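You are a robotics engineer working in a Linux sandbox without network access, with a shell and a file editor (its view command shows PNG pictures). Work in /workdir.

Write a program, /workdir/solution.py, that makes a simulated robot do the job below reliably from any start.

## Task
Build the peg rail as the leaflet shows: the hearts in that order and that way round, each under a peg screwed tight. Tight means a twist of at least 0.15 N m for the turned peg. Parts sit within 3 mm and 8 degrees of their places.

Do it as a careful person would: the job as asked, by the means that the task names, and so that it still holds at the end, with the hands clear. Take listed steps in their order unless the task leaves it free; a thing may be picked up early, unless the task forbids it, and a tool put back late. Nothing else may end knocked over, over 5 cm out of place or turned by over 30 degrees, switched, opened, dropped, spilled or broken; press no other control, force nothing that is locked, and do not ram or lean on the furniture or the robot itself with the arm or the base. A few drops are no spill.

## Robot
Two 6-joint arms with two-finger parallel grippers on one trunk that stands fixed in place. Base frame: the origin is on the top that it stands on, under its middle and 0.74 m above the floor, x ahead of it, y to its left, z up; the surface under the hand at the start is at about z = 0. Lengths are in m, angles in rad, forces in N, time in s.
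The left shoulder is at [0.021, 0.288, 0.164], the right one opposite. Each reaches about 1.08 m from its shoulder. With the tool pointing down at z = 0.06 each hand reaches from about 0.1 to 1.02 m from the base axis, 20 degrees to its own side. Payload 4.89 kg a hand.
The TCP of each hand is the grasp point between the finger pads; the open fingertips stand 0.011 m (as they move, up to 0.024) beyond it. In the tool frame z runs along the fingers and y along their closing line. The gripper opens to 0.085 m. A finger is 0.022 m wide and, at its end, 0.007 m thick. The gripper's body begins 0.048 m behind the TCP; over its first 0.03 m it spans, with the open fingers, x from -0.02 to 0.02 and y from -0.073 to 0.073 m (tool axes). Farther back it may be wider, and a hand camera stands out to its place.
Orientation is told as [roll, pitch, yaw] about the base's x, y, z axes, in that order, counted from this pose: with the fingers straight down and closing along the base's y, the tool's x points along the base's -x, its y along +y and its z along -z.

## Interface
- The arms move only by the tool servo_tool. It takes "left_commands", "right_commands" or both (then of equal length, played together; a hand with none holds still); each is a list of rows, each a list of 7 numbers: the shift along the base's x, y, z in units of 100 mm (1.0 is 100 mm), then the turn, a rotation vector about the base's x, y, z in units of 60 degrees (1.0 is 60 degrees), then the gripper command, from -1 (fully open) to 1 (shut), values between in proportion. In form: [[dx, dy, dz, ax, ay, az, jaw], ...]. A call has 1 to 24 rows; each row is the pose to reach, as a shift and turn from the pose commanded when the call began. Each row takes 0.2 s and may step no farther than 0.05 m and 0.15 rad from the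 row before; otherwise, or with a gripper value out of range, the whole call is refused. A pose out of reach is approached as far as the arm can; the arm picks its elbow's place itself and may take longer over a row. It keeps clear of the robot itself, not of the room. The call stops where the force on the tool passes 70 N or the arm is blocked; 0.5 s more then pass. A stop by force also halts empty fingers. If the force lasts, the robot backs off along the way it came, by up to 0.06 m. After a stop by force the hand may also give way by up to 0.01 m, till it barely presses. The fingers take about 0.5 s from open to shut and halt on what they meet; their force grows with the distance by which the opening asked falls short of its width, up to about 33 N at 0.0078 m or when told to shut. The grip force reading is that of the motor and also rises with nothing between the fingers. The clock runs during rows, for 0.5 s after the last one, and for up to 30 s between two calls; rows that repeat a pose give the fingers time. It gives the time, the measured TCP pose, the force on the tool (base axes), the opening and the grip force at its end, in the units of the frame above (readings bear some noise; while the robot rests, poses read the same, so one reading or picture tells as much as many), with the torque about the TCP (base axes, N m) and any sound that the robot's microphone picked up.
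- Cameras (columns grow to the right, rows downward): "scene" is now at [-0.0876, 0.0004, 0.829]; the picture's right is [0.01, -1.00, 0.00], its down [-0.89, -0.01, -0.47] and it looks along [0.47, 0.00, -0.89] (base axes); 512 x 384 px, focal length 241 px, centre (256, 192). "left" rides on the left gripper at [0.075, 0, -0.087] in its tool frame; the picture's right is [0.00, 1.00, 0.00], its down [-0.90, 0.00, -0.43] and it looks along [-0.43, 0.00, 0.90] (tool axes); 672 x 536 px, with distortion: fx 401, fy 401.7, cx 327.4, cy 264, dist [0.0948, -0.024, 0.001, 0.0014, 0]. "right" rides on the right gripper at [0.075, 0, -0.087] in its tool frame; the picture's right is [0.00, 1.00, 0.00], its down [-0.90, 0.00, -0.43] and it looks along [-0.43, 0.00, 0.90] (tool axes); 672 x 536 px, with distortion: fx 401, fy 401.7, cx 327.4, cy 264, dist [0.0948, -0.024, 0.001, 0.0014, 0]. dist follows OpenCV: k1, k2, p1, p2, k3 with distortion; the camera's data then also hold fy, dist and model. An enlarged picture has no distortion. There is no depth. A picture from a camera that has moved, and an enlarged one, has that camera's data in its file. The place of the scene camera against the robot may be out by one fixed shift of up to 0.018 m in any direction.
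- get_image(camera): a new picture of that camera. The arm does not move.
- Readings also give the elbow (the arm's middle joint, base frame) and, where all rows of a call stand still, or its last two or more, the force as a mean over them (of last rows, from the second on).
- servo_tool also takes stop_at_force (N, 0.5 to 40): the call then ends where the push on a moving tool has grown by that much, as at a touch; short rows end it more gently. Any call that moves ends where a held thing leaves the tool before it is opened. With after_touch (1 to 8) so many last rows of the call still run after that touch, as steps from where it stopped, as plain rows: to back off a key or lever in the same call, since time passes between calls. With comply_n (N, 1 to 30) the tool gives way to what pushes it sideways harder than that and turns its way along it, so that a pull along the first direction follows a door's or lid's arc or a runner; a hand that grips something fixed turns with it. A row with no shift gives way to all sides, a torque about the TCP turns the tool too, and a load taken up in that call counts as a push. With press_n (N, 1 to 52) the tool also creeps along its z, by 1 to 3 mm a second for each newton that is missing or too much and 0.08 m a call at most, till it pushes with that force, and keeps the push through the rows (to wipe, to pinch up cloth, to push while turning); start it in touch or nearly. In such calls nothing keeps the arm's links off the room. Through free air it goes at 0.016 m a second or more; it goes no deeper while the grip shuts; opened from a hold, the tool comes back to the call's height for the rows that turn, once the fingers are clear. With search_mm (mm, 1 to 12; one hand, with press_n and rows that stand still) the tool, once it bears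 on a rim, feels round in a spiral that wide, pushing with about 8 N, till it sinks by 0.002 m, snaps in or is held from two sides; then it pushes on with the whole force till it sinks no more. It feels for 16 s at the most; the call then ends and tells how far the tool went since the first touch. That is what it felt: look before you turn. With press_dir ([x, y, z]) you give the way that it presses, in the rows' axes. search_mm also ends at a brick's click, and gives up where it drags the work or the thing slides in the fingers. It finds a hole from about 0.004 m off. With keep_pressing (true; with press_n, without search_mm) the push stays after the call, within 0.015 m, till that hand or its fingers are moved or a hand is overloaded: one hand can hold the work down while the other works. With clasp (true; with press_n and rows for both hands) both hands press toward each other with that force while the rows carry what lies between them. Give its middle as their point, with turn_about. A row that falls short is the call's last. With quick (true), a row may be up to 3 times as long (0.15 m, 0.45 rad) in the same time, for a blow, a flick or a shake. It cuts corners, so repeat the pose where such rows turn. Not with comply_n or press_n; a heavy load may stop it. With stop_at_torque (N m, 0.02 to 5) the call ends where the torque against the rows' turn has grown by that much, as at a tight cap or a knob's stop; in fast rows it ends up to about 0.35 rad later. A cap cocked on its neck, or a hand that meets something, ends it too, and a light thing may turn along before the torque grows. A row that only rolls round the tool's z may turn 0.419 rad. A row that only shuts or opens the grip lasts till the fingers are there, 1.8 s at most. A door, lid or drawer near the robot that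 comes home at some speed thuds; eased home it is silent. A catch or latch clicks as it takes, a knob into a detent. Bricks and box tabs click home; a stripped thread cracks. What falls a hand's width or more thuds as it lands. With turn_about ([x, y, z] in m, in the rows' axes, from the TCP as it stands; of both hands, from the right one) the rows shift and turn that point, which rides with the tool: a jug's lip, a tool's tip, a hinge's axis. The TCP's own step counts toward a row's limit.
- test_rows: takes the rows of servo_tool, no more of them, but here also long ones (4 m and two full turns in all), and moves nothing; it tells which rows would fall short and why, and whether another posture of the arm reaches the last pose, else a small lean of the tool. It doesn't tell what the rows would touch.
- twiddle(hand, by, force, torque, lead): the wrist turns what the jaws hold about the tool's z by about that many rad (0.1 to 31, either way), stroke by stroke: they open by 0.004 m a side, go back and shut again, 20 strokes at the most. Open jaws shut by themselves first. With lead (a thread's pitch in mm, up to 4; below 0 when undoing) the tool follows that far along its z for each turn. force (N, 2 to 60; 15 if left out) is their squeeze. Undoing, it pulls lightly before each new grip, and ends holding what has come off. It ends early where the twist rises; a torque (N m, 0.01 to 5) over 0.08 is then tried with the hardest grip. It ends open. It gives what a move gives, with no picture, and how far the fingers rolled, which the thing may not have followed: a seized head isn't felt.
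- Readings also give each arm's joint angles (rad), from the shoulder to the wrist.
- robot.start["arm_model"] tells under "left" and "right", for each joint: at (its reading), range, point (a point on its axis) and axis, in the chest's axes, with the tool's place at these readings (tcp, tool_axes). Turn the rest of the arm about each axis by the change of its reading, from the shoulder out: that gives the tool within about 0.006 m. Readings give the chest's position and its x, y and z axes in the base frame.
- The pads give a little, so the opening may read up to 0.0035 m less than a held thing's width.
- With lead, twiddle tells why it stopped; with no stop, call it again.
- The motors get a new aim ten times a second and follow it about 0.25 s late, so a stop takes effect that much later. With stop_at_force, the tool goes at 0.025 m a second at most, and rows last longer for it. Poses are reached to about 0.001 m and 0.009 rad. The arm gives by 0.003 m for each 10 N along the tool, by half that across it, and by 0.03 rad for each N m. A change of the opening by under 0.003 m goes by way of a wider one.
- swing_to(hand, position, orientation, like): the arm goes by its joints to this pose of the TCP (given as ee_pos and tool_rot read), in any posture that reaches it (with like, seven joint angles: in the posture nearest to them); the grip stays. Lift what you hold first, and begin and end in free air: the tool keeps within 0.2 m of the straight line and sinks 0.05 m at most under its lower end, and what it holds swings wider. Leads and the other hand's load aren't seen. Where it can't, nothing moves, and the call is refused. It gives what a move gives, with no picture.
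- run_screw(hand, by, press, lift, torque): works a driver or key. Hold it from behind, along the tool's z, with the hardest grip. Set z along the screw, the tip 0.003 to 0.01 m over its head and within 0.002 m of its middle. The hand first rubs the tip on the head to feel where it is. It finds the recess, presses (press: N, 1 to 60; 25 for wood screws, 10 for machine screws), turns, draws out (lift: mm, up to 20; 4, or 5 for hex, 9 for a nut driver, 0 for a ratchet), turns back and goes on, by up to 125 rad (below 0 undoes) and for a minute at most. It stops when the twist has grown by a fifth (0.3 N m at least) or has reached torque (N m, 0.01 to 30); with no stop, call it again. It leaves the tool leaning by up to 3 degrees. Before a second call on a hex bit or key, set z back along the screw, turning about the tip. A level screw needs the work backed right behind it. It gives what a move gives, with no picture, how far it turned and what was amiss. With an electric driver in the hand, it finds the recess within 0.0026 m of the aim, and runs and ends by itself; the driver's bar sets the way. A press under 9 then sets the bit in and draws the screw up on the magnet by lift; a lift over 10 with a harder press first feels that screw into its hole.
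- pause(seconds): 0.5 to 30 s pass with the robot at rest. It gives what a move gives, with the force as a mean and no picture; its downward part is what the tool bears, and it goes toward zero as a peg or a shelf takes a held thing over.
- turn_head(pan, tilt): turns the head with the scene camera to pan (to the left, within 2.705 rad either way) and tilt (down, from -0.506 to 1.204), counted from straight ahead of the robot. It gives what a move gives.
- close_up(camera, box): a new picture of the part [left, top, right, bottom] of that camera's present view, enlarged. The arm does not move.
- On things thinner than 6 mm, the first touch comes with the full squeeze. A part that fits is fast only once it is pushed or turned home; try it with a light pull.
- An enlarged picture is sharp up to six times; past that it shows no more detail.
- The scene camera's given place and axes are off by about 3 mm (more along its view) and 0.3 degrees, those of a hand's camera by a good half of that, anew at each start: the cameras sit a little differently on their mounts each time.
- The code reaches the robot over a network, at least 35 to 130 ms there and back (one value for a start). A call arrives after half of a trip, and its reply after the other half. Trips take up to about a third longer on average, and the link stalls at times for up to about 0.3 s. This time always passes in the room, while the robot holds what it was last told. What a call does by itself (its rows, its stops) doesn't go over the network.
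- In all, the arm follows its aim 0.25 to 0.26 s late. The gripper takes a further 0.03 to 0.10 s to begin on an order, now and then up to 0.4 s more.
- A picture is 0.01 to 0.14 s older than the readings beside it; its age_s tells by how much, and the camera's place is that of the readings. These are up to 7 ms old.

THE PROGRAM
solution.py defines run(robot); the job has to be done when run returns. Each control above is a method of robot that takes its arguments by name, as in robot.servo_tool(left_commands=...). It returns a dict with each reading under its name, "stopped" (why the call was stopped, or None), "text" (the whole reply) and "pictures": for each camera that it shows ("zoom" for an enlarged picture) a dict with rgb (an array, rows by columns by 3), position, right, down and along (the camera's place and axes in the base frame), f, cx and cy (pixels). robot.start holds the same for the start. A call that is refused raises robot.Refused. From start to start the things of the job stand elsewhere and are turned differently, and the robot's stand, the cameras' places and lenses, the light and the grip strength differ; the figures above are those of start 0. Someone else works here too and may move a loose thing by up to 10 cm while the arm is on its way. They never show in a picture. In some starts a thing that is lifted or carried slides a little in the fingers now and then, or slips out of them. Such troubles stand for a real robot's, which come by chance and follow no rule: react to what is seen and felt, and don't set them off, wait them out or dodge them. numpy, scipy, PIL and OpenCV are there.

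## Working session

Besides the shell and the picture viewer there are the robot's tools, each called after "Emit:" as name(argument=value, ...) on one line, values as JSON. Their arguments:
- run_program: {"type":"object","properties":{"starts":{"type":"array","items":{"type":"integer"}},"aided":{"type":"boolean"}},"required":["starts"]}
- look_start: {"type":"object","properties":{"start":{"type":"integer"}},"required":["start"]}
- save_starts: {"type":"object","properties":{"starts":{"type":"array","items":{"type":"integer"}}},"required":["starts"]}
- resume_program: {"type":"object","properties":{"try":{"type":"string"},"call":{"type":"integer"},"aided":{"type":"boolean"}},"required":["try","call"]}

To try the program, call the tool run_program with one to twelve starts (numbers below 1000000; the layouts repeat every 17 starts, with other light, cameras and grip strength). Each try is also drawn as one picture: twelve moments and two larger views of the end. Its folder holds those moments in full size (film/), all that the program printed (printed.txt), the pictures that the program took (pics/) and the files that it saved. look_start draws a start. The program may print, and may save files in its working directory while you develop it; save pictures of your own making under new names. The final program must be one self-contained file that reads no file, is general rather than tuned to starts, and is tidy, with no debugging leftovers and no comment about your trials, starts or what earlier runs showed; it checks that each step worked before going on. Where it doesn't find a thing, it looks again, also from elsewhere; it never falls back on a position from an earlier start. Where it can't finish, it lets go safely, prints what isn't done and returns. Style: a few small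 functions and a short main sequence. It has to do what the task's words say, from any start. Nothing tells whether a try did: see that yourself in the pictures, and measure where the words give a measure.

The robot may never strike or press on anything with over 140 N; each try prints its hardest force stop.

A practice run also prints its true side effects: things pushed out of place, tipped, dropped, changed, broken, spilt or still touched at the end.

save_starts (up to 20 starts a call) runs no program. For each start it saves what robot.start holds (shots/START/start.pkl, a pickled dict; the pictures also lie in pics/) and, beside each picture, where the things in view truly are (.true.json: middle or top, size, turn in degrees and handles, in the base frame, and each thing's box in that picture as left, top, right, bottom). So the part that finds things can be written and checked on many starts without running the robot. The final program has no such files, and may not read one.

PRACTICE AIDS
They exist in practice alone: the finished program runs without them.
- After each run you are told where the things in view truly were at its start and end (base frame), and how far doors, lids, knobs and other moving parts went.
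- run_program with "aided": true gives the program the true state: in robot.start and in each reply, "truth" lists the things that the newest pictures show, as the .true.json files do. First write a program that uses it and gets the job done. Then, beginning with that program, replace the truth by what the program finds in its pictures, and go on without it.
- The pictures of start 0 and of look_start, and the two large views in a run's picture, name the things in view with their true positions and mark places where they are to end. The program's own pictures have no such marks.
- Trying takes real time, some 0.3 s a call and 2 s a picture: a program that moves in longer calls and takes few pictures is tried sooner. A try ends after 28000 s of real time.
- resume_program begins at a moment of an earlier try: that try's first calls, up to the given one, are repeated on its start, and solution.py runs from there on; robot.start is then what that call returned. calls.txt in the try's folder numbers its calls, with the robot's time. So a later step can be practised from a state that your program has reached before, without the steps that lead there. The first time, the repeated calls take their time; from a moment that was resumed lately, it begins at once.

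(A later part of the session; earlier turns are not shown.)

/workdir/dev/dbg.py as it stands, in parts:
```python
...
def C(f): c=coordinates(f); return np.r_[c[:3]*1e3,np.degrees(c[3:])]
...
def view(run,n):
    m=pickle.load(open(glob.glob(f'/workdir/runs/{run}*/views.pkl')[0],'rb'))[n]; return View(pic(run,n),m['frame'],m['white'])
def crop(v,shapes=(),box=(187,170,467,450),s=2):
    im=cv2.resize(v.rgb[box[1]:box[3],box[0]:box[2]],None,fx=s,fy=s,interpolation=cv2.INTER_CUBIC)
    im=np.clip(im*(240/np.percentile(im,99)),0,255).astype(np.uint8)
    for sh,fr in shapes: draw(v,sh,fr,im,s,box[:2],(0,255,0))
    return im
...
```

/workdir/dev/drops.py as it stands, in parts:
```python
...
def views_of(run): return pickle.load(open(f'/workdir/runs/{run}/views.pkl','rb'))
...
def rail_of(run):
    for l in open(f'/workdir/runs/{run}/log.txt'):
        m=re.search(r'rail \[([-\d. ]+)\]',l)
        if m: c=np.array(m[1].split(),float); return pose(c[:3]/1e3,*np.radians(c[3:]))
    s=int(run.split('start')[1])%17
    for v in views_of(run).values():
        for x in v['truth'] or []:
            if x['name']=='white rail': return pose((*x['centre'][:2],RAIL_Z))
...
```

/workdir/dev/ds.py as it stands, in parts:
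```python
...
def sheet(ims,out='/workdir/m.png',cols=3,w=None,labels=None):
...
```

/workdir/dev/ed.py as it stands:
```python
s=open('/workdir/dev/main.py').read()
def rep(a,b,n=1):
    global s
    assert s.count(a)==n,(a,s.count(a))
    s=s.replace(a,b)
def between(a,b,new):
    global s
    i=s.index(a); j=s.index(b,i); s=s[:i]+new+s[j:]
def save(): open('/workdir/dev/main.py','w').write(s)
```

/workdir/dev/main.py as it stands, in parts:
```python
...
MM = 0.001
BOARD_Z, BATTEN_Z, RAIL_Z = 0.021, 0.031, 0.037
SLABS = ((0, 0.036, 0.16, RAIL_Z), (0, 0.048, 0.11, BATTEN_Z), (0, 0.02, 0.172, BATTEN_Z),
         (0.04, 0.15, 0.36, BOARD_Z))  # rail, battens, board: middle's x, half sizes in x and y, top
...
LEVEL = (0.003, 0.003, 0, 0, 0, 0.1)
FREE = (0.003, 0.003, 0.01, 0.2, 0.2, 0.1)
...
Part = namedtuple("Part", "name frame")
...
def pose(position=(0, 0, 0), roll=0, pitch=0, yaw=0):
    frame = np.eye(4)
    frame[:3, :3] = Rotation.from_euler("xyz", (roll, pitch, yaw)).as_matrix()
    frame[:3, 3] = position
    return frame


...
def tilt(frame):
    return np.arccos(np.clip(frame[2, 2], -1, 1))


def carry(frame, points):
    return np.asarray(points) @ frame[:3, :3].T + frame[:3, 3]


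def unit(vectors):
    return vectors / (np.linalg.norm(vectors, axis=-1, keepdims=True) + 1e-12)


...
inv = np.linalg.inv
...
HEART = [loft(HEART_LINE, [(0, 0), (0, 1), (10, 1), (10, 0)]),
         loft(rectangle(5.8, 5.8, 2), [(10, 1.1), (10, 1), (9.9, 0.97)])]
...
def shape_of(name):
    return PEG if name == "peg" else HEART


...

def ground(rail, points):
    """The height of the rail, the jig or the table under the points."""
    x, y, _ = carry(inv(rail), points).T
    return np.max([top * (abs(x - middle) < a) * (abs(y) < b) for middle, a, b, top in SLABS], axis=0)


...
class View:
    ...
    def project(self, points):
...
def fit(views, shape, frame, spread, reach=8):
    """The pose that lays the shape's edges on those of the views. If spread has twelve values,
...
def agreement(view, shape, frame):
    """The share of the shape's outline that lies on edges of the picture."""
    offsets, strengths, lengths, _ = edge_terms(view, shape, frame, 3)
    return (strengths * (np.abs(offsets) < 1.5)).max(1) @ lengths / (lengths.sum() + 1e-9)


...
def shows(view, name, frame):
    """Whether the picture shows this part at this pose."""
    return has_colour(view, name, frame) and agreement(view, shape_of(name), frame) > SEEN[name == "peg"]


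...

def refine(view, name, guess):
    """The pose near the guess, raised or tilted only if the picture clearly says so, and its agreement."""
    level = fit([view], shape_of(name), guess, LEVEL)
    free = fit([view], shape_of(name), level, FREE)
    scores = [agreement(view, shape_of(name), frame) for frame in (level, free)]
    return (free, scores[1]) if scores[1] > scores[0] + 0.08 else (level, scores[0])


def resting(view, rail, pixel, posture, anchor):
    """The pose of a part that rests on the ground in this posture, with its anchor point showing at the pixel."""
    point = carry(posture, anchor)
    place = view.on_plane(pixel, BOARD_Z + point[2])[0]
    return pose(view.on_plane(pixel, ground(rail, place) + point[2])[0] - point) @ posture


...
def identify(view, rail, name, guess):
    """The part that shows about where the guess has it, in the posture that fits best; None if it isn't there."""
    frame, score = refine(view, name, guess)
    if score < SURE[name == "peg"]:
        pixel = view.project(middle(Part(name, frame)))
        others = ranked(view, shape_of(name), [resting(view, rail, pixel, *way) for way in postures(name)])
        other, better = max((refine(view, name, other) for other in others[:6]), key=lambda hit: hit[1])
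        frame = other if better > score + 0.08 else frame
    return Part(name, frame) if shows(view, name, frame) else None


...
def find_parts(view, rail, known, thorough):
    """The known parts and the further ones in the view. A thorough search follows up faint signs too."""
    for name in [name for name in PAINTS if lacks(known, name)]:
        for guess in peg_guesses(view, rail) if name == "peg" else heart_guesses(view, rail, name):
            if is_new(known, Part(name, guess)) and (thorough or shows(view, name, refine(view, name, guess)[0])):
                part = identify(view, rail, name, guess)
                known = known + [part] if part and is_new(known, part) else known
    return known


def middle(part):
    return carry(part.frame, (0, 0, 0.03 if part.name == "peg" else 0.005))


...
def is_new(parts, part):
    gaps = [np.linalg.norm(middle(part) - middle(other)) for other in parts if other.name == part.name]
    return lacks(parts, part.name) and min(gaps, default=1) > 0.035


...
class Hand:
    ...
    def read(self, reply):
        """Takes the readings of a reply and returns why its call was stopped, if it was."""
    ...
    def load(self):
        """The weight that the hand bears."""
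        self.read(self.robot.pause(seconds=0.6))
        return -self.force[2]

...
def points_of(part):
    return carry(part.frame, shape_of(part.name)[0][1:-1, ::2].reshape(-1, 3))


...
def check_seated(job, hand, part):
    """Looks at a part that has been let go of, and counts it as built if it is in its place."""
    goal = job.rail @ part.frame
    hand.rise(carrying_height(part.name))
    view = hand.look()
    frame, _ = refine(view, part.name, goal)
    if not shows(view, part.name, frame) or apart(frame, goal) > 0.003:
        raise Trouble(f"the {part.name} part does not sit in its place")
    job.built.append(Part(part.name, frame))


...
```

Emit:
run_program(starts=[31,32,33,34,35,36,37,38,39,40,41,43])

```text
start 31: the program ran to its end; ended at 1183 s after 357 calls; force stops 0; side effects: none; picture: runs/018_start31/film.png
truly, at the start (base frame, m): red rail heart middle [0.221, -0.273, 0.026], turned -177.0 degrees; teal rail heart middle [0.382, 0.038, 0.026], turned 86.0 degrees; yellow rail heart middle [0.412, -0.085, 0.026], turned 35.0 degrees; purple rail heart middle [0.227, -0.009, 0.026], turned 64.0 degrees; turned peg middle [0.276, 0.272, 0.048], turned -164.0 degrees; turned peg middle [0.376, 0.115, 0.048], turned -86.0 degrees; turned peg middle [0.438, -0.19, 0.048], turned -115.0 degrees; turned peg middle [0.237, -0.193, 0.048], turned 138.0 degrees; peg rail leaflet middle [0.597, -0.065, 0.133], turned -90.0 degrees; rail jig board middle [0.35, -0.065, 0.016], turned -90.0 degrees; white rail middle [0.31, -0.065, 0.038], turned -90.0 degrees
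truly, at the end (base frame, m): red rail heart middle [0.309, 0.048, 0.042], turned -90.0 degrees; teal rail heart middle [0.309, -0.027, 0.042], turned -90.0 degrees; yellow rail heart middle [0.309, -0.102, 0.042], turned -90.0 degrees; purple rail heart middle [0.309, -0.177, 0.042], turned -90.0 degrees; turned peg middle [0.31, -0.177, 0.074], turned 8.0 degrees; turned peg middle [0.309, 0.048, 0.074], turned -56.0 degrees; turned peg middle [0.309, -0.027, 0.074], turned -53.0 degrees; turned peg middle [0.309, -0.102, 0.074], turned -104.0 degrees; art brush middle [0.632, 0.484, 0.126], turned -152.0 degrees; art brush middle [0.643, 0.477, 0.125], turned -155.0 degrees; art brush middle [0.632, 0.502, 0.126], turned 159.0 degrees
Trying again, as the peg part has to be moved first.
The peg rail is built.
t 1183.0 pictures 63 tests 36 cpu 35

start 32: the program ran to its end; ended at 1161 s after 350 calls; force stops 0; side effects: none; picture: runs/018_start32/film.png
truly, at the start (base frame, m): red rail heart middle [0.256, -0.216, 0.026], turned 61.0 degrees; teal rail heart middle [0.433, -0.061, 0.026], turned 114.0 degrees; yellow rail heart middle [0.403, -0.303, 0.026], turned 110.0 degrees; purple rail heart middle [0.346, 0.315, 0.026], turned -146.0 degrees; turned peg middle [0.223, 0.234, 0.048], turned 40.0 degrees; turned peg middle [0.421, 0.105, 0.048], turned 135.0 degrees; turned peg middle [0.387, 0.0, 0.048], turned 167.0 degrees; turned peg middle [0.408, -0.177, 0.048], turned 30.0 degrees; peg rail leaflet middle [0.597, 0.035, 0.133], turned -90.0 degrees; rail jig board middle [0.35, 0.035, 0.016], turned -90.0 degrees; white rail middle [0.31, 0.035, 0.038], turned -90.0 degrees; thread spool middle [0.66, -0.515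, 0.022], turned 90.0 degrees; tea towel middle [0.357, -0.45, 0.021], its own corners [[0.471, -0.361, 0.014], [0.468, -0.447, 0.01], [0.261, -0.543, 0.001], [0.388, -0.409, 0.046]], 21% lying open
truly, at the end (base frame, m): red rail heart middle [0.31, 0.148, 0.042], turned -90.0 degrees; teal rail heart middle [0.31, 0.073, 0.042], turned -90.0 degrees; yellow rail heart middle [0.31, -0.002, 0.042], turned -90.0 degrees; purple rail heart middle [0.31, -0.077, 0.042], turned -90.0 degrees; turned peg middle [0.31, -0.077, 0.074], turned -112.0 degrees; turned peg middle [0.311, 0.148, 0.074], turned -111.0 degrees; turned peg middle [0.31, -0.002, 0.074], turned -83.0 degrees; turned peg middle [0.31, 0.073, 0.074], turned 123.0 degrees; art brush middle [0.632, 0.584, 0.126], turned -152.0 degrees; art brush middle [0.643, 0.577, 0.125], turned -155.0 degrees; art brush middle [0.632, 0.602, 0.126], turned 159.0 degrees
Trying again, as no grasp on the purple part is clear and in reach.
Trying again, as no grasp on the purple part is clear and in reach.
The peg rail is built.
t 1160.9 pictures 64 tests 31 cpu 35

start 33: the program ran to its end; ended at 1202 s after 371 calls; force stops 0; side effects: none; picture: runs/018_start33/film.png
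truly, at the start (base frame, m): red rail heart middle [0.423, -0.285, 0.026], turned -134.0 degrees; teal rail heart middle [0.252, 0.354, 0.026], turned 174.0 degrees; yellow rail heart middle [0.4, -0.127, 0.026], turned 26.0 degrees; purple rail heart middle [0.438, 0.122, 0.026], turned -33.0 degrees; turned peg middle [0.43, 0.252, 0.048], turned -166.0 degrees; turned peg middle [0.33, 0.313, 0.048], turned 138.0 degrees; turned peg middle [0.236, -0.284, 0.048], turned -177.0 degrees; turned peg middle [0.224, -0.157, 0.048], turned 2.0 degrees; peg rail leaflet middle [0.597, 0.035, 0.133], turned -90.0 degrees; thread spool middle [0.66, -0.515, 0.022], turned 90.0 degrees; tea towel middle [0.357, -0.45, 0.021], its own corners [[0.471, -0.361, 0.014], [0.468, -0.447, 0.01], [0.261, -0.543, 0.001], [0.388, -0.409, 0.046]], 21% lying open; rail jig board middle [0.35, 0.035, 0.016], turned -90.0 degrees; white rail middle [0.31, 0.035, 0.038], turned -90.0 degrees
truly, at the end (base frame, m): red rail heart middle [0.309, 0.147, 0.042], turned -90.0 degrees; teal rail heart middle [0.309, 0.073, 0.042], turned -90.0 degrees; yellow rail heart middle [0.309, -0.003, 0.042], turned -90.0 degrees; purple rail heart middle [0.309, -0.078, 0.042], turned -90.0 degrees; turned peg middle [0.31, -0.003, 0.074], turned -114.0 degrees; turned peg middle [0.309, 0.072, 0.074], turned 171.0 degrees; turned peg middle [0.31, -0.078, 0.074], turned -82.0 degrees; turned peg middle [0.309, 0.147, 0.074], turned 147.0 degrees; art brush middle [0.632, 0.584, 0.126], turned -152.0 degrees; art brush middle [0.643, 0.577, 0.125], turned -155.0 degrees; art brush middle [0.632, 0.602, 0.126], turned 159.0 degrees
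Trying again, as the peg part has to be moved first.
Trying again, as the right hand fell short.
The peg rail is built.
t 1201.5 pictures 67 tests 38 cpu 42

start 34: the program ran to its end; ended at 1113 s after 326 calls; force stops 0; side effects: none; picture: runs/018_start34/film.png
truly, at the start (base frame, m): red rail heart middle [0.398, -0.017, 0.026], turned 5.0 degrees; teal rail heart middle [0.445, 0.105, 0.026], turned -42.0 degrees; yellow rail heart middle [0.222, -0.077, 0.026], turned -110.0 degrees; purple rail heart middle [0.231, 0.159, 0.026], turned 118.0 degrees; turned peg middle [0.343, 0.199, 0.048], turned 159.0 degrees; turned peg middle [0.426, -0.081, 0.048], turned 131.0 degrees; turned peg middle [0.457, -0.165, 0.048], turned -139.0 degrees; turned peg middle [0.338, -0.332, 0.048], turned 175.0 degrees; peg rail leaflet middle [0.597, -0.065, 0.133], turned -90.0 degrees; thread spool middle [0.66, -0.615, 0.022], turned 90.0 degrees; art brush middle [0.643, 0.476, 0.125], turned -155.0 degrees; art brush middle [0.633, 0.484, 0.126], turned -152.0 degrees; art brush middle [0.632, 0.502, 0.126], turned 159.0 degrees
truly, at the end (base frame, m): red rail heart middle [0.31, 0.047, 0.042], turned -90.0 degrees; teal rail heart middle [0.31, -0.028, 0.042], turned -90.0 degrees; yellow rail heart middle [0.309, -0.103, 0.042], turned -90.0 degrees; purple rail heart middle [0.309, -0.178, 0.042], turned -91.0 degrees; turned peg middle [0.31, -0.103, 0.074], turned -179.0 degrees; turned peg middle [0.311, 0.047, 0.074], turned -135.0 degrees; turned peg middle [0.31, -0.028, 0.074], turned -17.0 degrees; turned peg middle [0.309, -0.178, 0.074], turned -66.0 degrees; art brush middle [0.633, 0.484, 0.126], turned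 -152.0 degrees; art brush middle [0.643, 0.476, 0.125], turned -155.0 degrees; art brush middle [0.632, 0.502, 0.126], turned 159.0 degrees
The peg rail is built.
t 1113.3 pictures 59 tests 26 cpu 35

start 35: the program ran to its end; ended at 1122 s after 330 calls; force stops 0; side effects: none; picture: runs/018_start35/film.png
truly, at the start (base frame, m): red rail heart middle [0.392, 0.101, 0.026], turned 102.0 degrees; teal rail heart middle [0.366, 0.301, 0.026], turned -2.0 degrees; yellow rail heart middle [0.271, -0.266, 0.026], turned 56.0 degrees; purple rail heart middle [0.247, 0.348, 0.026], turned 40.0 degrees; turned peg middle [0.295, 0.242, 0.048], turned 39.0 degrees; turned peg middle [0.414, 0.17, 0.048], turned -33.0 degrees; turned peg middle [0.412, 0.029, 0.048], turned -55.0 degrees; turned peg middle [0.402, -0.078, 0.048], turned -12.0 degrees; peg rail leaflet middle [0.597, 0.035, 0.133], turned -90.0 degrees; art brush middle [0.633, 0.584, 0.126], turned -152.0 degrees; art brush middle [0.632, 0.602, 0.126], turned 159.0 degrees; rail jig board middle [0.35, 0.035, 0.016], turned -90.0 degrees; white rail middle [0.31, 0.035, 0.038], turned -90.0 degrees; tall glass middle [0.652, 0.594, 0.075], turned 110.0 degrees; blue sock middle [0.349, 0.495, 0.004], its own corners (two of the hem, then the upper outer ends) [[0.208, 0.532, 0.005], [0.341, 0.429, 0.005], [0.501, 0.502, 0.006], [0.474, 0.552, 0.007]], the middle of its top edge [0.321, 0.5, 0.001], 100% lying open
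truly, at the end (base frame, m): red rail heart middle [0.309, 0.148, 0.042], turned -90.0 degrees; teal rail heart middle [0.309, 0.073, 0.042], turned -90.0 degrees; yellow rail heart middle [0.31, -0.002, 0.042], turned -90.0 degrees; purple rail heart middle [0.309, -0.077, 0.042], turned -90.0 degrees; turned peg middle [0.31, -0.077, 0.074], turned -146.0 degrees; turned peg middle [0.31, 0.073, 0.074], turned 114.0 degrees; turned peg middle [0.31, -0.002, 0.074], turned 54.0 degrees; turned peg middle [0.31, 0.148, 0.074], turned 76.0 degrees; art brush middle [0.633, 0.584, 0.126], turned -152.0 degrees; art brush middle [0.632, 0.602, 0.126], turned 159.0 degrees
The peg rail is built.
t 1122.0 pictures 59 tests 29 cpu 26

start 36: the program ran to its end; ended at 1261 s after 406 calls; force stops 0; side effects: none; picture: runs/018_start36/film.png
truly, at the start (base frame, m): red rail heart middle [0.439, 0.105, 0.026], turned 43.0 degrees; teal rail heart middle [0.254, 0.307, 0.026], turned 177.0 degrees; yellow rail heart middle [0.469, -0.237, 0.026], turned 46.0 degrees; purple rail heart middle [0.478, 0.364, 0.026], turned -10.0 degrees; turned peg middle [0.228, 0.185, 0.048], turned -127.0 degrees; turned peg middle [0.415, 0.022, 0.048], turned 119.0 degrees; turned peg middle [0.262, -0.267, 0.048], turned 138.0 degrees; turned peg middle [0.423, -0.127, 0.048], turned -9.0 degrees; peg rail leaflet middle [0.597, 0.035, 0.133], turned -90.0 degrees; tea towel middle [0.357, -0.45, 0.021], its own corners [[0.47, -0.361, 0.014], [0.467, -0.447, 0.01], [0.261, -0.543, 0.001], [0.388, -0.409, 0.046]], 21% lying open; rail jig board middle [0.35, 0.035, 0.016], turned -90.0 degrees; white rail middle [0.31, 0.035, 0.038], turned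 -90.0 degrees; thread spool middle [0.66, -0.515, 0.022], turned 90.0 degrees
truly, at the end (base frame, m): red rail heart middle [0.31, 0.147, 0.042], turned -90.0 degrees; teal rail heart middle [0.31, 0.072, 0.042], turned -90.0 degrees; yellow rail heart middle [0.31, -0.003, 0.042], turned -90.0 degrees; purple rail heart middle [0.31, -0.078, 0.042], turned -90.0 degrees; turned peg middle [0.31, -0.003, 0.074], turned -77.0 degrees; turned peg middle [0.31, 0.072, 0.074], turned -98.0 degrees; turned peg middle [0.31, -0.078, 0.074], turned -129.0 degrees; turned peg middle [0.31, 0.147, 0.074], turned 173.0 degrees; art brush middle [0.633, 0.584, 0.126], turned -152.0 degrees; art brush middle [0.643, 0.576, 0.125], turned -155.0 degrees; art brush middle [0.632, 0.602, 0.126], turned 159.0 degrees
Trying again, as the fingers did not close on the red part.
Trying again, as the peg's thread did not take.
The peg rail is built.
t 1261.0 pictures 69 tests 37 cpu 42

start 37: the program ran to its end; ended at 1239 s after 484 calls; force stops 0; side effects: none; picture: runs/018_start37/film.png
truly, at the start (base frame, m): red rail heart middle [0.438, -0.076, 0.026], turned -151.0 degrees; teal rail heart middle [0.403, 0.054, 0.026], turned 137.0 degrees; purple rail heart middle [0.251, 0.211, 0.026], turned 172.0 degrees; turned peg middle [0.451, 0.276, 0.048], turned -98.0 degrees; turned peg middle [0.381, 0.224, 0.048], turned 114.0 degrees; turned peg middle [0.298, -0.31, 0.048], turned 17.0 degrees; peg rail leaflet middle [0.597, -0.065, 0.133], turned -90.0 degrees; thread spool middle [0.66, -0.615, 0.022], turned 90.0 degrees; rail jig board middle [0.35, -0.065, 0.016], turned -90.0 degrees; white rail middle [0.31, -0.065,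 0.038], turned -90.0 degrees; tea towel middle [0.357, -0.55, 0.021], its own corners [[0.47, -0.461, 0.014], [0.467, -0.547, 0.01], [0.261, -0.643, 0.001], [0.388, -0.509, 0.046]], 21% lying open; art brush middle [0.643, 0.476, 0.125], turned -155.0 degrees; art brush middle [0.633, 0.484, 0.126], turned -152.0 degrees; art brush middle [0.632, 0.502, 0.126], turned 159.0 degrees
truly, at the end (base frame, m): red rail heart middle [0.31, 0.048, 0.042], turned -90.0 degrees; teal rail heart middle [0.31, -0.028, 0.042], turned -90.0 degrees; yellow rail heart middle [0.31, -0.102, 0.042], turned -90.0 degrees; purple rail heart middle [0.31, -0.177, 0.042], turned -90.0 degrees; turned peg middle [0.31, -0.027, 0.074], turned -64.0 degrees; turned peg middle [0.311, 0.048, 0.074], turned -166.0 degrees; turned peg middle [0.31, -0.102, 0.074], turned -161.0 degrees; turned peg middle [0.31, -0.177, 0.074], turned 91.0 degrees; art brush middle [0.633, 0.484, 0.126], turned -152.0 degrees; art brush middle [0.643, 0.476, 0.125], turned -155.0 degrees; art brush middle [0.632, 0.502, 0.126], turned 159.0 degrees; art brush middle [0.639, 0.511, 0.126], turned 128.0 degrees
Trying again, as the left hand was stopped: stopped in row 15 (left hand): the held thing left the tool; the commanded pose is now the measured one.
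Trying again, as the yellow part does not sit in its place.
Trying again, as the peg part has to be moved first.
The peg rail is built.
t 1239.0 pictures 73 tests 117 cpu 39

start 38: the program ran to its end; ended at 1196 s after 355 calls; force stops 0; side effects: none; picture: runs/018_start38/film.png
truly, at the start (base frame, m): red rail heart middle [0.291, -0.296, 0.026], turned -84.0 degrees; teal rail heart middle [0.396, -0.028, 0.026], turned -11.0 degrees; yellow rail heart middle [0.396, -0.126, 0.026], turned 12.0 degrees; purple rail heart middle [0.394, 0.079, 0.026], turned 124.0 degrees; turned peg middle [0.237, 0.232, 0.048], turned -53.0 degrees; turned peg middle [0.451, 0.264, 0.048], turned 12.0 degrees; turned peg middle [0.479, -0.283, 0.048], turned -152.0 degrees; turned peg middle [0.221, -0.26, 0.048], turned -153.0 degrees; peg rail leaflet middle [0.597, 0.035, 0.133], turned -90.0 degrees; thread spool middle [0.66, -0.515, 0.022], turned 90.0 degrees; tea towel middle [0.357, -0.45, 0.021], its own corners [[0.471, -0.361, 0.014], [0.468, -0.447, 0.01], [0.261, -0.543, 0.001], [0.388, -0.409, 0.046]], 21% lying open; rail jig board middle [0.35, 0.035, 0.016], turned -90.0 degrees; white rail middle [0.31, 0.035, 0.038], turned -90.0 degrees
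truly, at the end (base frame, m): red rail heart middle [0.31, 0.147, 0.042], turned -91.0 degrees; teal rail heart middle [0.309, 0.072, 0.042], turned -90.0 degrees; yellow rail heart middle [0.309, -0.003, 0.042], turned -90.0 degrees; purple rail heart middle [0.308, -0.078, 0.042], turned -90.0 degrees; turned peg middle [0.31, 0.072, 0.074], turned 29.0 degrees; turned peg middle [0.31, 0.147, 0.074], turned 126.0 degrees; turned peg middle [0.309, -0.078, 0.074], turned -59.0 degrees; turned peg middle [0.31, -0.003, 0.074], turned 7.0 degrees; art brush middle [0.632, 0.602, 0.126], turned 159.0 degrees
Trying again, as the fingers did not close on the red part.
Trying again, as no grasp on the yellow part is clear and in reach.
Trying again, as no grasp on the yellow part is clear and in reach.
The peg rail is built.
t 1195.5 pictures 66 tests 33 cpu 50

start 39: the program ran to its end; ended at 1124 s after 337 calls; force stops 0; side effects: none; picture: runs/018_start39/film.png
truly, at the start (base frame, m): red rail heart middle [0.415, 0.075, 0.026], turned -7.0 degrees; teal rail heart middle [0.255, 0.361, 0.026], turned -60.0 degrees; yellow rail heart middle [0.259, -0.199, 0.026], turned 37.0 degrees; purple rail heart middle [0.344, 0.293, 0.026], turned 86.0 degrees; turned peg middle [0.271, 0.259, 0.048], turned -177.0 degrees; turned peg middle [0.442, 0.348, 0.048], turned -102.0 degrees; turned peg middle [0.417, -0.059, 0.048], turned -31.0 degrees; turned peg middle [0.406, -0.274, 0.048], turned -142.0 degrees; art brush middle [0.643, 0.576, 0.125], turned -155.0 degrees; art brush middle [0.633, 0.584, 0.126], turned -152.0 degrees; tall glass middle [0.652, 0.594, 0.075], turned 110.0 degrees; peg rail leaflet middle [0.597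, 0.035, 0.133], turned -90.0 degrees; blue sock middle [0.349, 0.495, 0.004], its own corners (two of the hem, then the upper outer ends) [[0.208, 0.532, 0.005], [0.341, 0.429, 0.005], [0.501, 0.502, 0.006], [0.474, 0.552, 0.007]], the middle of its top edge [0.321, 0.5, 0.001], 100% lying open; rail jig board middle [0.35, 0.035, 0.016], turned -90.0 degrees; white rail middle [0.31, 0.035, 0.038], turned -90.0 degrees; blue sock middle [0.349, 0.59, 0.004], its own corners (two of the hem, then the upper outer ends) [[0.208, 0.627, 0.005], [0.341, 0.524, 0.005], [0.501, 0.597, 0.006], [0.474, 0.647, 0.007]], the middle of its top edge [0.321, 0.595, 0.001], 100% lying open
truly, at the end (base frame, m): red rail heart middle [0.31, 0.147, 0.042], turned -90.0 degrees; teal rail heart middle [0.31, 0.072, 0.042], turned -90.0 degrees; yellow rail heart middle [0.309, -0.003, 0.042], turned -91.0 degrees; purple rail heart middle [0.309, -0.078, 0.042], turned -90.0 degrees; turned peg middle [0.31, 0.072, 0.074], turned -42.0 degrees; turned peg middle [0.309, -0.078, 0.074], turned -22.0 degrees; turned peg middle [0.311, 0.147, 0.074], turned -179.0 degrees; turned peg middle [0.31, -0.003, 0.074], turned -18.0 degrees
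The peg rail is built.
t 1124.4 pictures 59 tests 30 cpu 32

start 40: the program ran to its end; ended at 213 s after 95 calls; force stops 0; side effects: none; picture: runs/018_start40/film.png
truly, at the start (base frame, m): red rail heart middle [0.324, -0.252, 0.026], turned -152.0 degrees; teal rail heart middle [0.424, 0.19, 0.026], turned -154.0 degrees; yellow rail heart middle [0.421, -0.301, 0.026], turned 68.0 degrees; purple rail heart middle [0.408, 0.088, 0.026], turned 124.0 degrees; turned peg middle [0.236, 0.31, 0.048], turned 146.0 degrees; turned peg middle [0.461, 0.002, 0.048], turned 69.0 degrees; turned peg middle [0.392, -0.089, 0.048], turned 177.0 degrees; turned peg middle [0.238, -0.095, 0.048], turned 23.0 degrees; peg rail leaflet middle [0.597, 0.035, 0.133], turned -90.0 degrees; thread spool middle [0.66, -0.515, 0.022], turned 90.0 degrees; rail jig board middle [0.35, 0.035, 0.016], turned -90.0 degrees; white rail middle [0.31, 0.035, 0.038], turned -90.0 degrees; tea towel middle [0.357, -0.45, 0.021], its own corners [[0.47, -0.361, 0.014], [0.467, -0.447, 0.01], [0.261, -0.543, 0.001], [0.388, -0.409, 0.046]], 21% lying open; art brush middle [0.643, 0.576, 0.125], turned -155.0 degrees; art brush middle [0.633, 0.584, 0.126], turned -152.0 degrees; blue sock middle [0.349, 0.495, 0.004], its own corners (two of the hem, then the upper outer ends) [[0.208, 0.532, 0.005], [0.341, 0.429, 0.005], [0.501, 0.502, 0.006], [0.474, 0.552, 0.007]], the middle of its top edge [0.321, 0.5, 0.001], 100% lying open
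truly, at the end (base frame, m): red rail heart middle [0.324, -0.252, 0.026], turned -152.0 degrees; teal rail heart middle [0.424, 0.19, 0.026], turned -154.0 degrees; yellow rail heart middle [0.421, -0.301, 0.026], turned 68.0 degrees; purple rail heart middle [0.408, 0.088, 0.026], turned 124.0 degrees; turned peg middle [0.236, 0.31, 0.048], turned 146.0 degrees; turned peg middle [0.461, 0.002, 0.048], turned 69.0 degrees; turned peg middle [0.392, -0.089, 0.048], turned 177.0 degrees; turned peg middle [0.238, -0.095, 0.048], turned 23.0 degrees; art brush middle [0.633, 0.584, 0.126], turned -152.0 degrees; art brush middle [0.643, 0.576, 0.125], turned -155.0 degrees; art brush middle [0.632, 0.602, 0.126], turned 159.0 degrees
Trying again, as no grasp on the red part is clear and in reach.
Trying again, as no grasp on the red part is clear and in reach.
Trying again, as no grasp on the red part is clear and in reach.
Trying again, as no grasp on the red part is clear and in reach.
Trying again, as no grasp on the red part is clear and in reach.
Trying again, as no grasp on the red part is clear and in reach.
Trying again, as no grasp on the red part is clear and in reach.
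Stopped, as no grasp on the red part is clear and in reach. Not done: 4 of the hearts, 4 of the pegs.
t 212.9 pictures 27 tests 18 cpu 43

start 41: the program ran to its end; ended at 204 s after 96 calls; force stops 0; side effects: none; picture: runs/018_start41/film.png
truly, at the start (base frame, m): red rail heart middle [0.253, -0.172, 0.026], turned 73.0 degrees; teal rail heart middle [0.401, 0.038, 0.026], turned 124.0 degrees; yellow rail heart middle [0.403, 0.196, 0.026], turned 90.0 degrees; purple rail heart middle [0.333, 0.41, 0.026], turned -138.0 degrees; turned peg middle [0.389, 0.3, 0.048], turned 174.0 degrees; turned peg middle [0.375, -0.21, 0.048], turned 42.0 degrees; turned peg middle [0.338, -0.071, 0.048], turned 94.0 degrees; art brush middle [0.643, 0.676, 0.125], turned -155.0 degrees; peg rail leaflet middle [0.597, 0.135, 0.133], turned -90.0 degrees; tea towel middle [0.357, -0.35, 0.021], its own corners [[0.47, -0.261, 0.014], [0.467, -0.347, 0.01], [0.261, -0.443, 0.001], [0.388, -0.309, 0.046]], 21% lying open; tall glass middle [0.652, 0.694, 0.075], turned 110.0 degrees; thread spool middle [0.66, -0.415, 0.022], turned 90.0 degrees; blue sock middle [0.349, 0.595, 0.004], its own corners (two of the hem, then the upper outer ends) [[0.208, 0.632, 0.005], [0.341, 0.529, 0.005], [0.501, 0.602, 0.006], [0.474, 0.652, 0.007]], the middle of its top edge [0.321, 0.6, 0.001], 100% lying open
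truly, at the end (base frame, m): red rail heart middle [0.253, -0.172, 0.026], turned 73.0 degrees; teal rail heart middle [0.401, 0.038, 0.026], turned 124.0 degrees; yellow rail heart middle [0.403, 0.196, 0.026], turned 90.0 degrees; purple rail heart middle [0.333, 0.41, 0.026], turned -138.0 degrees; turned peg middle [0.389, 0.3, 0.048], turned 174.0 degrees; turned peg middle [0.235, 0.453, 0.048], turned -98.0 degrees; turned peg middle [0.375, -0.21, 0.048], turned 42.0 degrees; turned peg middle [0.338, -0.071, 0.048], turned 94.0 degrees
Trying again, as no grasp on the red part is clear and in reach.
Trying again, as no grasp on the red part is clear and in reach.
Trying again, as no grasp on the red part is clear and in reach.
Trying again, as no grasp on the red part is clear and in reach.
Trying again, as no grasp on the red part is clear and in reach.
Trying again, as no grasp on the red part is clear and in reach.
Trying again, as no grasp on the red part is clear and in reach.
Stopped, as no grasp on the red part is clear and in reach. Not done: 4 of the hearts, 4 of the pegs.
t 203.9 pictures 27 tests 18 cpu 35

start 43: the program ran to its end; ended at 320 s after 166 calls; force stops 0; side effects: none; picture: runs/018_start43/film.png
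truly, at the start (base frame, m): red rail heart middle [0.414, -0.16, 0.026], turned 144.0 degrees; teal rail heart middle [0.441, 0.068, 0.026], turned 176.0 degrees; yellow rail heart middle [0.318, -0.129, 0.026], turned -63.0 degrees; purple rail heart middle [0.295, 0.343, 0.026], turned 32.0 degrees; turned peg middle [0.377, 0.24, 0.048], turned 68.0 degrees; turned peg middle [0.442, 0.153, 0.048], turned -177.0 degrees; turned peg middle [0.253, -0.065, 0.048], turned -116.0 degrees; turned peg middle [0.297, -0.192, 0.048], turned 68.0 degrees; peg rail leaflet middle [0.597, 0.135, 0.133], turned -90.0 degrees; rail jig board middle [0.35, 0.135, 0.016], turned -90.0 degrees; white rail middle [0.31, 0.135, 0.038], turned -90.0 degrees; tea towel middle [0.357, -0.35, 0.021], its own corners [[0.47, -0.261, 0.014], [0.467, -0.347, 0.01], [0.261, -0.443, 0.001], [0.388, -0.309, 0.046]], 21% lying open; thread spool middle [0.66, -0.415, 0.022], turned 90.0 degrees
truly, at the end (base frame, m): red rail heart middle [0.309, 0.247, 0.042], turned -90.0 degrees; teal rail heart middle [0.309, 0.172, 0.042], turned -90.0 degrees; yellow rail heart middle [0.381, -0.076, 0.026], turned -60.0 degrees; purple rail heart middle [0.295, 0.343, 0.026], turned 32.0 degrees; turned peg middle [0.377, 0.24, 0.048], turned 68.0 degrees; turned peg middle [0.442, 0.153, 0.048], turned -177.0 degrees; turned peg middle [0.253, -0.065, 0.048], turned -116.0 degrees; turned peg middle [0.297, -0.192, 0.048], turned 68.0 degrees
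Trying again, as the fingers did not close on the yellow part.
Trying again, as no grasp on the yellow part is clear and in reach.
Trying again, as no grasp on the yellow part is clear and in reach.
Trying again, as no grasp on the yellow part is clear and in reach.
Trying again, as no grasp on the yellow part is clear and in reach.
Trying again, as no grasp on the yellow part is clear and in reach.
Trying again, as no grasp on the yellow part is clear and in reach.
Stopped, as no grasp on the yellow part is clear and in reach. Not done: 2 of the hearts, 4 of the pegs.
t 319.8 pictures 40 tests 25 cpu 29
```

```bash
cd /workdir; grep -A9 -m1 "== survey" runs/018_start40/log.txt | cut -c1-150; grep -m6 -E "choose_grasp|test " runs/018_start40/log.txt | cut -c1-250;  grep -m6 -E "choose_grasp|test " runs/018_start41/log.txt | cut -c1-250; grep -B3 -m1 "== survey" runs/018_start41/log.txt | cut -c1-200; grep -B8 -A3 "fell short" runs/018_start33/log.txt | cut -c1-200 | head -14
```

```text
[  83.4] == survey 
      teal [ 424.78  189.96   21.      0.      0.   -154.15] 
      purple [409.04  87.67  21.     0.     0.   123.37] 
      peg [236.28 309.55  21.     0.     0.    -0.41] 
      peg [462.01   1.74  21.     0.     0.     0.21] 
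      peg [393.2  -89.44  21.     0.     0.     0.05] 
      red [ 326.79 -255.91   12.2    12.87    2.04 -151.5 ] 
      yellow [ 423.91 -303.94   13.96   13.59   -0.78   67.52] 
      peg [236.83 -92.67  22.56   3.04   1.25   0.13] (5.3s)
[  83.4] == choose_grasp NONE (0.1s)
[  83.4] == choose_grasp NONE (0.1s)
[  83.4] == choose_grasp NONE (0.1s)
[ 102.0] == choose_grasp NONE (0.1s)
[ 102.0] == choose_grasp NONE (0.0s)
[ 120.2] == choose_grasp NONE (0.1s)
[ 120.2] == choose_grasp NONE (0.0s)
[  82.4] == choose_grasp NONE (0.2s)
[  82.4] == choose_grasp NONE (0.1s)
[  99.0] == choose_grasp NONE (0.1s)
[  99.0] == choose_grasp NONE (0.0s)
[ 117.0] == choose_grasp NONE (0.1s)
[ 117.0] == choose_grasp NONE (0.1s)
[  79.1] #38 servo_tool right 13  [324.4 -45.2 349.8] [-0.11  0.11  0.17] F [0.0, 0.4, -0.4] w 0.0851  
[  79.1] #39 picture {'camera': 'right'}
[  82.4] #40 servo_tool right 13  [ 510.  -245.2  478.3] [ 0.11  0.23 -0.29] F [-0.3, 0.4, 0.3] w 0.0851  
[  82.4] == survey 
[ 209.5] #103 picture {'camera': 'right'}
[ 209.5] == look_closely teal [252.09 353.18  21.     0.     0.   173.83] change [-0.42 -0.05  0.  ] 0.01 (0.1s)
[ 209.5] >> pick_up
[ 210.9] #104 servo_tool right 3  [247.1 350.4 100.1] [ -0.11   0.11 -50.19] F [0.0, 0.1, -0.3] w 0.0553  
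[ 213.9] #105 servo_tool right 4 {'stop_at_force': 5} [247.8 349.9  45.1] [ -0.11   0.   -50.19] F [0.8, 0.2, 0.0] w 0.0553  
[ 215.4] #106 servo_tool right 1  [247.8 349.9  45.2] [ -0.11   0.   -50.19] F [0.15, 0.15, -0.13] w 0.0445  
[ 217.1] #107 servo_tool right 5  [247.1 351.6 128.7] [ -0.11   0.   -50.19] F [0.0, -0.1, -0.9] w 0.0445  
[ 219.3] #108 servo_tool right 21  [266.2 267.9 129.7] [ -0.17   0.17 -22.4 ] F [-0.6, -0.4, -0.7] w 0.0445  
[ 219.3] !! lower_onto_stud the right hand fell short
[ 219.3] !! set_heart the right hand fell short
[ 219.3] >> set_down
[ 219.3] #109 picture {'camera': 'right'}
[ 219.3] == held [   1.12    5.84  -25.03   -0.14    0.42 -136.32] change [ 0.9   0.4  -0.84] [ 0.28 -0.2  -0.34] agree 0.79
```

```bash
cd /workdir; grep -A8 -m1 "== survey" runs/018_start41/log.txt | cut -c1-150; grep -A6 "== survey" runs/018_start43/log.txt | tail -7 | cut -c1-150; for s in 32 38; do grep -B9 -m1 "NONE" runs/018_start$s/log.txt | cut -c1-100| head -9; done; grep -n "^ *108\b\|^108" runs/018_start33/calls.txt | cut -c1-400; cd dev; python3 - <<'E'
from drops import *
ims=[]
for run,c in (('018_start40',(0.324,-0.252,0.026)),('018_start40',(0.421,-0.301,0.026)),('018_start41',(0.253,-0.172,0.026))):
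    V=views_of(run); rail=rail_of(run) if 0 else pose((0.31,0.035 if '40' in run else 0.135,RAIL_Z))
    for n in [n for n in sorted(V) if V[n]['hand'][2,3]>0.34][:2]:
        v=view(run,n); p=v.project(np.array(c)); u,w=np.clip(p,(50,50),(622,486)).astype(int)
        F=[x for x in find_parts(v,rail,[],False) if np.linalg.norm(middle(x)-c)<0.03]
        print(run,n,p,[(C(x.frame),round(agreement(v,HEART,x.frame),2)) for x in F])
        ims.append(crop(v,[(HEART,x.frame) for x in F],box=(u-50,w-50,u+50,w+50),s=4))
sheet(ims,cols=3)
E
```

```text
[  82.4] == survey 
      yellow [404.94 195.89  18.23   5.95  -8.22  90.53] 
      teal [403.5   37.63  21.     0.     0.   124.09] 
      purple [ 331.85  409.71   21.      0.      0.   -138.76] 
      peg [233.33 451.51  21.     0.     0.     0.94] 
      peg [388.92 299.99  21.     0.     0.     0.1 ] 
      red [ 253.4  -176.71   11.9    -6.81    7.93   72.86] 
      peg [337.27 -71.15  21.     0.     0.    -0.25] 
      peg [ 374.5  -210.61   21.      0.      0.      0.37] (3.2s)
[ 319.8] == survey 
      purple [295.16 343.    21.     0.     0.    31.55] 
      peg [442.81 153.11  21.     0.     0.     0.54] 
      peg [377.52 239.96  21.     0.     0.    -0.43] 
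      yellow [386.53 -77.36  11.27   1.67  -4.96 -59.8 ] 
      peg [253.17 -65.09  21.     0.     0.    -0.38] 
      peg [ 297.27 -192.22   21.      0.      0.     -0.14] (2.1s)
[ 266.6] #137 servo_tool right 13  [ 325.5 -144.5  349.8] [ 0.29 -0.23  0.17] F [-0.7, -0.1, 1.3] w 
[ 266.6] #138 picture {'camera': 'right'}
[ 269.9] #139 servo_tool right 13  [ 511.5 -344.8  479.2] [ 0.11  0.11 -0.11] F [-0.2, -0.3, -0.1] w
[ 269.9] == survey 
      purple [ 351.08  318.     12.48   -0.59   20.81 -147.7 ] 
      peg [223.05 234.01  21.     0.     0.    -0.52] 
      peg [421.06 104.73  21.     0.     0.    -0.57] 
      peg [386.73  -0.37  21.     0.     0.     0.12] 
      peg [ 408.1  -176.7    21.      0.      0.     -0.34] (4.3s)
[ 221.0] #114 picture {'camera': 'right'}
[ 224.3] #115 servo_tool right 13  [ 507.5 -346.3  480.4] [-0.06 -0.17 -0.23] F [-0.4, 0.4, -0.2] w 
[ 224.3] == survey 
      purple [395.97  79.36  21.     0.     0.   123.14] 
      peg [236.73 231.09  21.     0.     0.     0.08] 
      peg [450.71 265.1   21.     0.     0.    -0.31] 
      yellow [ 401.65 -124.67    8.53    2.14   -2.91   11.95] 
      peg [ 221.16 -259.48   21.      0.      0.     -0.91] 
      peg [ 479.12 -283.63   21.      0.      0.      0.7 ] (4.8s)
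108:108 219.3 s servo_tool
018_start40 34 [-166.8   146.75] []
018_start40 38 [219.84 152.79] [(array([ 326.79, -255.91,   12.2 ,   12.87,    2.04, -151.5 ]), np.float64(0.82))]
018_start40 34 [-167.87  242.35] []
018_start40 38 [185.2  242.51] [(array([ 423.91, -303.94,   13.96,   13.59,   -0.78,   67.52]), np.float64(0.81))]
018_start41 35 [-236.6    55.16] []
018_start41 39 [190.37  73.06] [(array([ 253.4 , -176.71,   11.9 ,   -6.81,    7.93,   72.86]), np.float64(0.77))]
```

View /workdir/m.png

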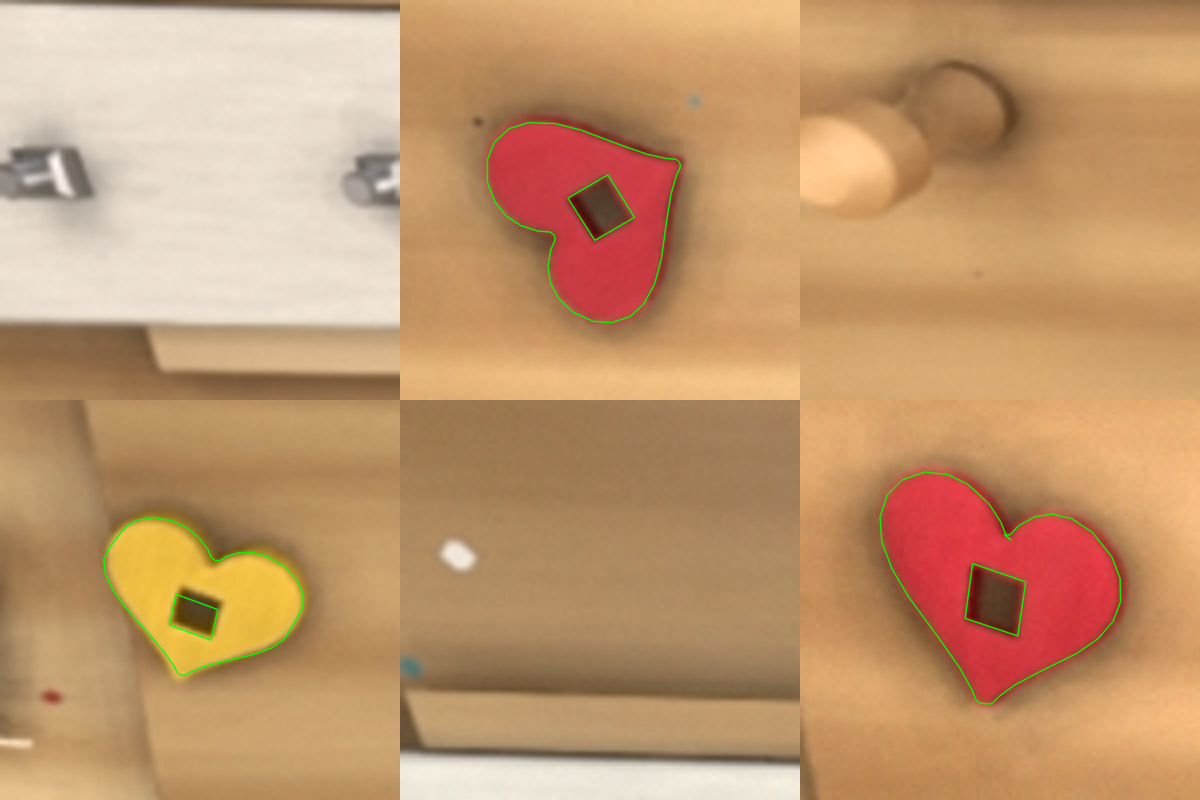

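```bash
cd /workdir/dev; grep -A22 "^def grounded" main_v3.py; grep -E "Trying|!!" /workdir/runs/018_start3[1367]/log.txt | cut -c15-190; grep -B12 "peg part has to be moved" /workdir/runs/018_start31/log.txt | grep "==" | cut -c1-200
```

```text
def grounded(view, rail, frame):
    """A pose that was found on the board's level, moved along the line of sight to the surface that is there."""
    sight = frame[:3, 3] - view.frame[:3, 3]
    return pose(sight * (ground(rail, frame[:3, 3]) - BOARD_Z) / sight[2]) @ frame


def find_hearts(view, rail):
    found = []
    for colour in COLOURS:
        _, _, stats, centres = cv2.connectedComponentsWithStats(np.uint8(view.paint(colour)))
        for pixels, place in zip(stats[1:, cv2.CC_STAT_AREA], view.on_plane(centres, BOARD_Z)[1:]):
            area = pixels * (apart(pose(place), view.frame) / view.focal[0]) ** 2
            if 3e-4 < area < 5e-3 and carry(inv(rail @ PAGE), place)[2] > 0:
                guess = ranked(view, HEART, [pose(place, yaw=yaw) for yaw in np.radians(range(0, 360, 12))])[0]
                found.append(settle(view, colour, grounded(view, rail, guess)))
    return [part for part in found if part]


def find_pegs(view, rail, lying=False):
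    rows, columns = view.rgb.shape[:2]
    places = view.on_plane(grid(range(20, columns, 40), range(20, rows, 36))[:, :2], BOARD_Z)
    places = places[carry(inv(rail @ PAGE), places)[:, 2] > -0.02]
    postures = [np.eye(4)]
018_start31/log.txt:[ 159.1] !! set_heart the peg part has to be moved first
018_start33/log.txt:[ 160.8] !! set_heart the peg part has to be moved first
018_start33/log.txt:[ 219.3] !! lower_onto_stud the right hand fell short
018_start33/log.txt:[ 219.3] !! set_heart the right hand fell short
018_start36/log.txt:[ 100.6] !! pick_up the fingers did not close on the red part
018_start36/log.txt:[ 100.6] !! set_heart the fingers did not close on the red part
018_start36/log.txt:[ 844.0] !! start_thread the peg's thread did not take
018_start36/log.txt:[ 844.0] !! screw_peg the peg's thread did not take
018_start37/log.txt:[ 222.7] !! lower_onto_stud the left hand was stopped: stopped in row 15 (left hand): the held thing left the tool; the commanded pose is now the measured o
018_start37/log.txt:[ 222.7] !! set_heart the left hand was stopped: stopped in row 15 (left hand): the held thing left the tool; the commanded pose is now the measured one
018_start37/log.txt:[ 271.0] !! check_seated the yellow part does not sit in its place
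018_start37/log.txt:[ 271.0] !! set_heart the yellow part does not sit in its place
018_start37/log.txt:[1015.6] !! screw_peg the peg part has to be moved first
[ 139.8] == choose_grasp NONE (0.1s)
[ 139.8] == choose_grasp left peg 0.027 at [376.42 114.74  76.77   0.     0.     0.06] held [  0.     0.   -55.77   0.     0.     0.  ] tests 14 (0.5s)
[ 151.2] == look_closely peg [375.7  115.16  21.     0.     0.    -0.2 ] change [-0.72  0.42  0.  ] 0.004 (0.1s)
```

```bash
cd /workdir/dev; python3 - <<'E'
exec(open('ed.py').read())
between("def refine(view, name, guess):","def resting(",'''def unburied(view, rail, part):
    """The part's pose, drawn toward the camera until it is no longer in the ground."""
    points, toward = points_of(part), unit(view.frame[:3, 3] - part.frame[:3, 3])
    for shift in np.arange(0, 0.04, MM)[:, None] * toward:
        if (points[:, 2] + shift[2] > ground(rail, points + shift, inset=0.002) - 0.5 * MM).all():
            break
    return pose(shift) @ part.frame


def refine(view, rail, name, guess):
    """The pose near the guess, raised or tilted only if the picture clearly says so, and its agreement."""
    level = fit([view], shape_of(name), guess, LEVEL)
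    free = fit([view], shape_of(name), level, FREE)
    free = fit([view], shape_of(name), unburied(view, rail, Part(name, free)), LEVEL, 4)
    scores = [agreement(view, shape_of(name), frame) for frame in (level, free)]
    return (free, scores[1]) if scores[1] > scores[0] + 0.08 else (level, scores[0])


''')
rep('''def ground(rail, points):''','''def ground(rail, points, inset=0):''')
rep('''    return np.max([top * (abs(x - middle) < a) * (abs(y) < b) for middle, a, b, top in SLABS], axis=0)''',
'''    return np.max([top * (abs(x - middle) < a - inset) * (abs(y) < b - inset) for middle, a, b, top in SLABS], axis=0)''')
rep("frame, score = refine(view, name, guess)","frame, score = refine(view, rail, name, guess)")
rep("(refine(view, name, other) for other","(refine(view, rail, name, other) for other")
rep('''            if is_new(known, Part(name, guess)) and (thorough or shows(view, name, refine(view, name, guess)[0])):
''','''            if is_new(known, Part(name, guess)) and (thorough or shows(view, name, refine(view, rail, name, guess)[0])):
''')
rep("frame, _ = refine(view, part.name, goal)","frame, _ = refine(view, job.rail, part.name, goal)")
save()
E
cat > t_flat.py <<'E'
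from drops import *
import multiprocessing as mp, time
Y0={s:pickle.load(open(f'/workdir/shots/{s}/start.pkl','rb')) for s in ()}
def railof(run):
    for l in open(f'/workdir/runs/{run}/log.txt'):
        if '== read_leaflet' in l:
            c=np.array(l.split('[')[-1].split(']')[0].split(),float); return pose(c[:3]/1e3,*np.radians(c[3:]))
def job(run):
    V=views_of(run); rail=railof(run); out=[]; sc=[]
    ns=[n for n in sorted(V) if V[n]['hand'][2,3]>0.34][:6]
    for n in ns:
        v=view(run,n)
        for p in find_parts(v,rail,[],False):
            c=C(p.frame); a=agreement(v,shape_of(p.name),p.frame)
            if abs(carry(inv(rail),p.frame[:3,3])[0])<0.004 and c[2]>33: continue
            sc.append((p.name=='peg',a))
            if tilt(p.frame)>0.01 or abs(c[2]-21)>0.3: out.append(f"#{n} {p.name} {c[2:5].round()} {a:.2f}")
    sc=np.array(sc)
    return run,len(sc),'heart',np.percentile(sc[sc[:,0]==0,1],(0,20,50)),'peg',np.percentile(sc[sc[:,0]==1,1],(0,20,50)),out
if __name__=='__main__':
    with mp.Pool(2) as P:
        for o in P.imap(job,[d.split('/')[-1] for d in sorted(glob.glob(f'/workdir/runs/{sys.argv[1]}*'))]): print(*o)
E
time python3 t_flat.py 018_
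```

```text
018_start31 35 heart [0.67 0.69 0.71] peg [0.45 0.49 0.56] ['#38 peg [22.  3.  1.] 0.81', '#72 peg [23.  3.  0.] 0.80', '#97 peg [24.  3.  0.] 0.77']
018_start32 29 heart [0.71 0.72 0.73] peg [0.47 0.53 0.54] ['#38 yellow [24.  7. -5.] 0.73', '#71 yellow [24.  8. -5.] 0.74', '#101 yellow [24.  8. -5.] 0.76']
018_start33 26 heart [0.69 0.71 0.74] peg [0.46 0.53 0.55] []
018_start34 31 heart [0.61 0.68 0.74] peg [0.48 0.5  0.54] []
018_start35 31 heart [0.68 0.75 0.78] peg [0.49 0.53 0.56] ['#34 peg [22.  2. -3.] 0.80', '#67 peg [22.  2. -3.] 0.80', '#98 peg [22.  2. -4.] 0.80']
018_start36 28 heart [0.68 0.7  0.72] peg [0.49 0.51 0.55] ['#57 yellow [24.  6.  9.] 0.78']
018_start37 24 heart [0.71 0.75 0.78] peg [0.53 0.54 0.59] []
018_start38 29 heart [0.65 0.73 0.76] peg [0.47 0.49 0.59] []
018_start39 25 heart [0.71 0.71 0.74] peg [0.48 0.51 0.53] ['#63 peg [21.  3. -2.] 0.81', '#96 peg [22.  2. -2.] 0.81']
018_start40 36 heart [0.66 0.68 0.75] peg [0.47 0.51 0.54] ['#38 red [26. 13.  2.] 0.81', '#38 peg [23.  3.  1.] 0.74', '#46 red [26. 13.  2.] 0.82', '#46 yellow [26. 13. -2.] 0.73', '#54 red [26. 12.  2.] 0.81']
018_start41 30 heart [0.67 0.7  0.73] peg [0.43 0.46 0.55] []
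018_start43 29 heart [0.73 0.74 0.77] peg [0.51 0.54 0.57] []
real	2m16.631s
user	4m11.251s
sys	0m0.574s
```

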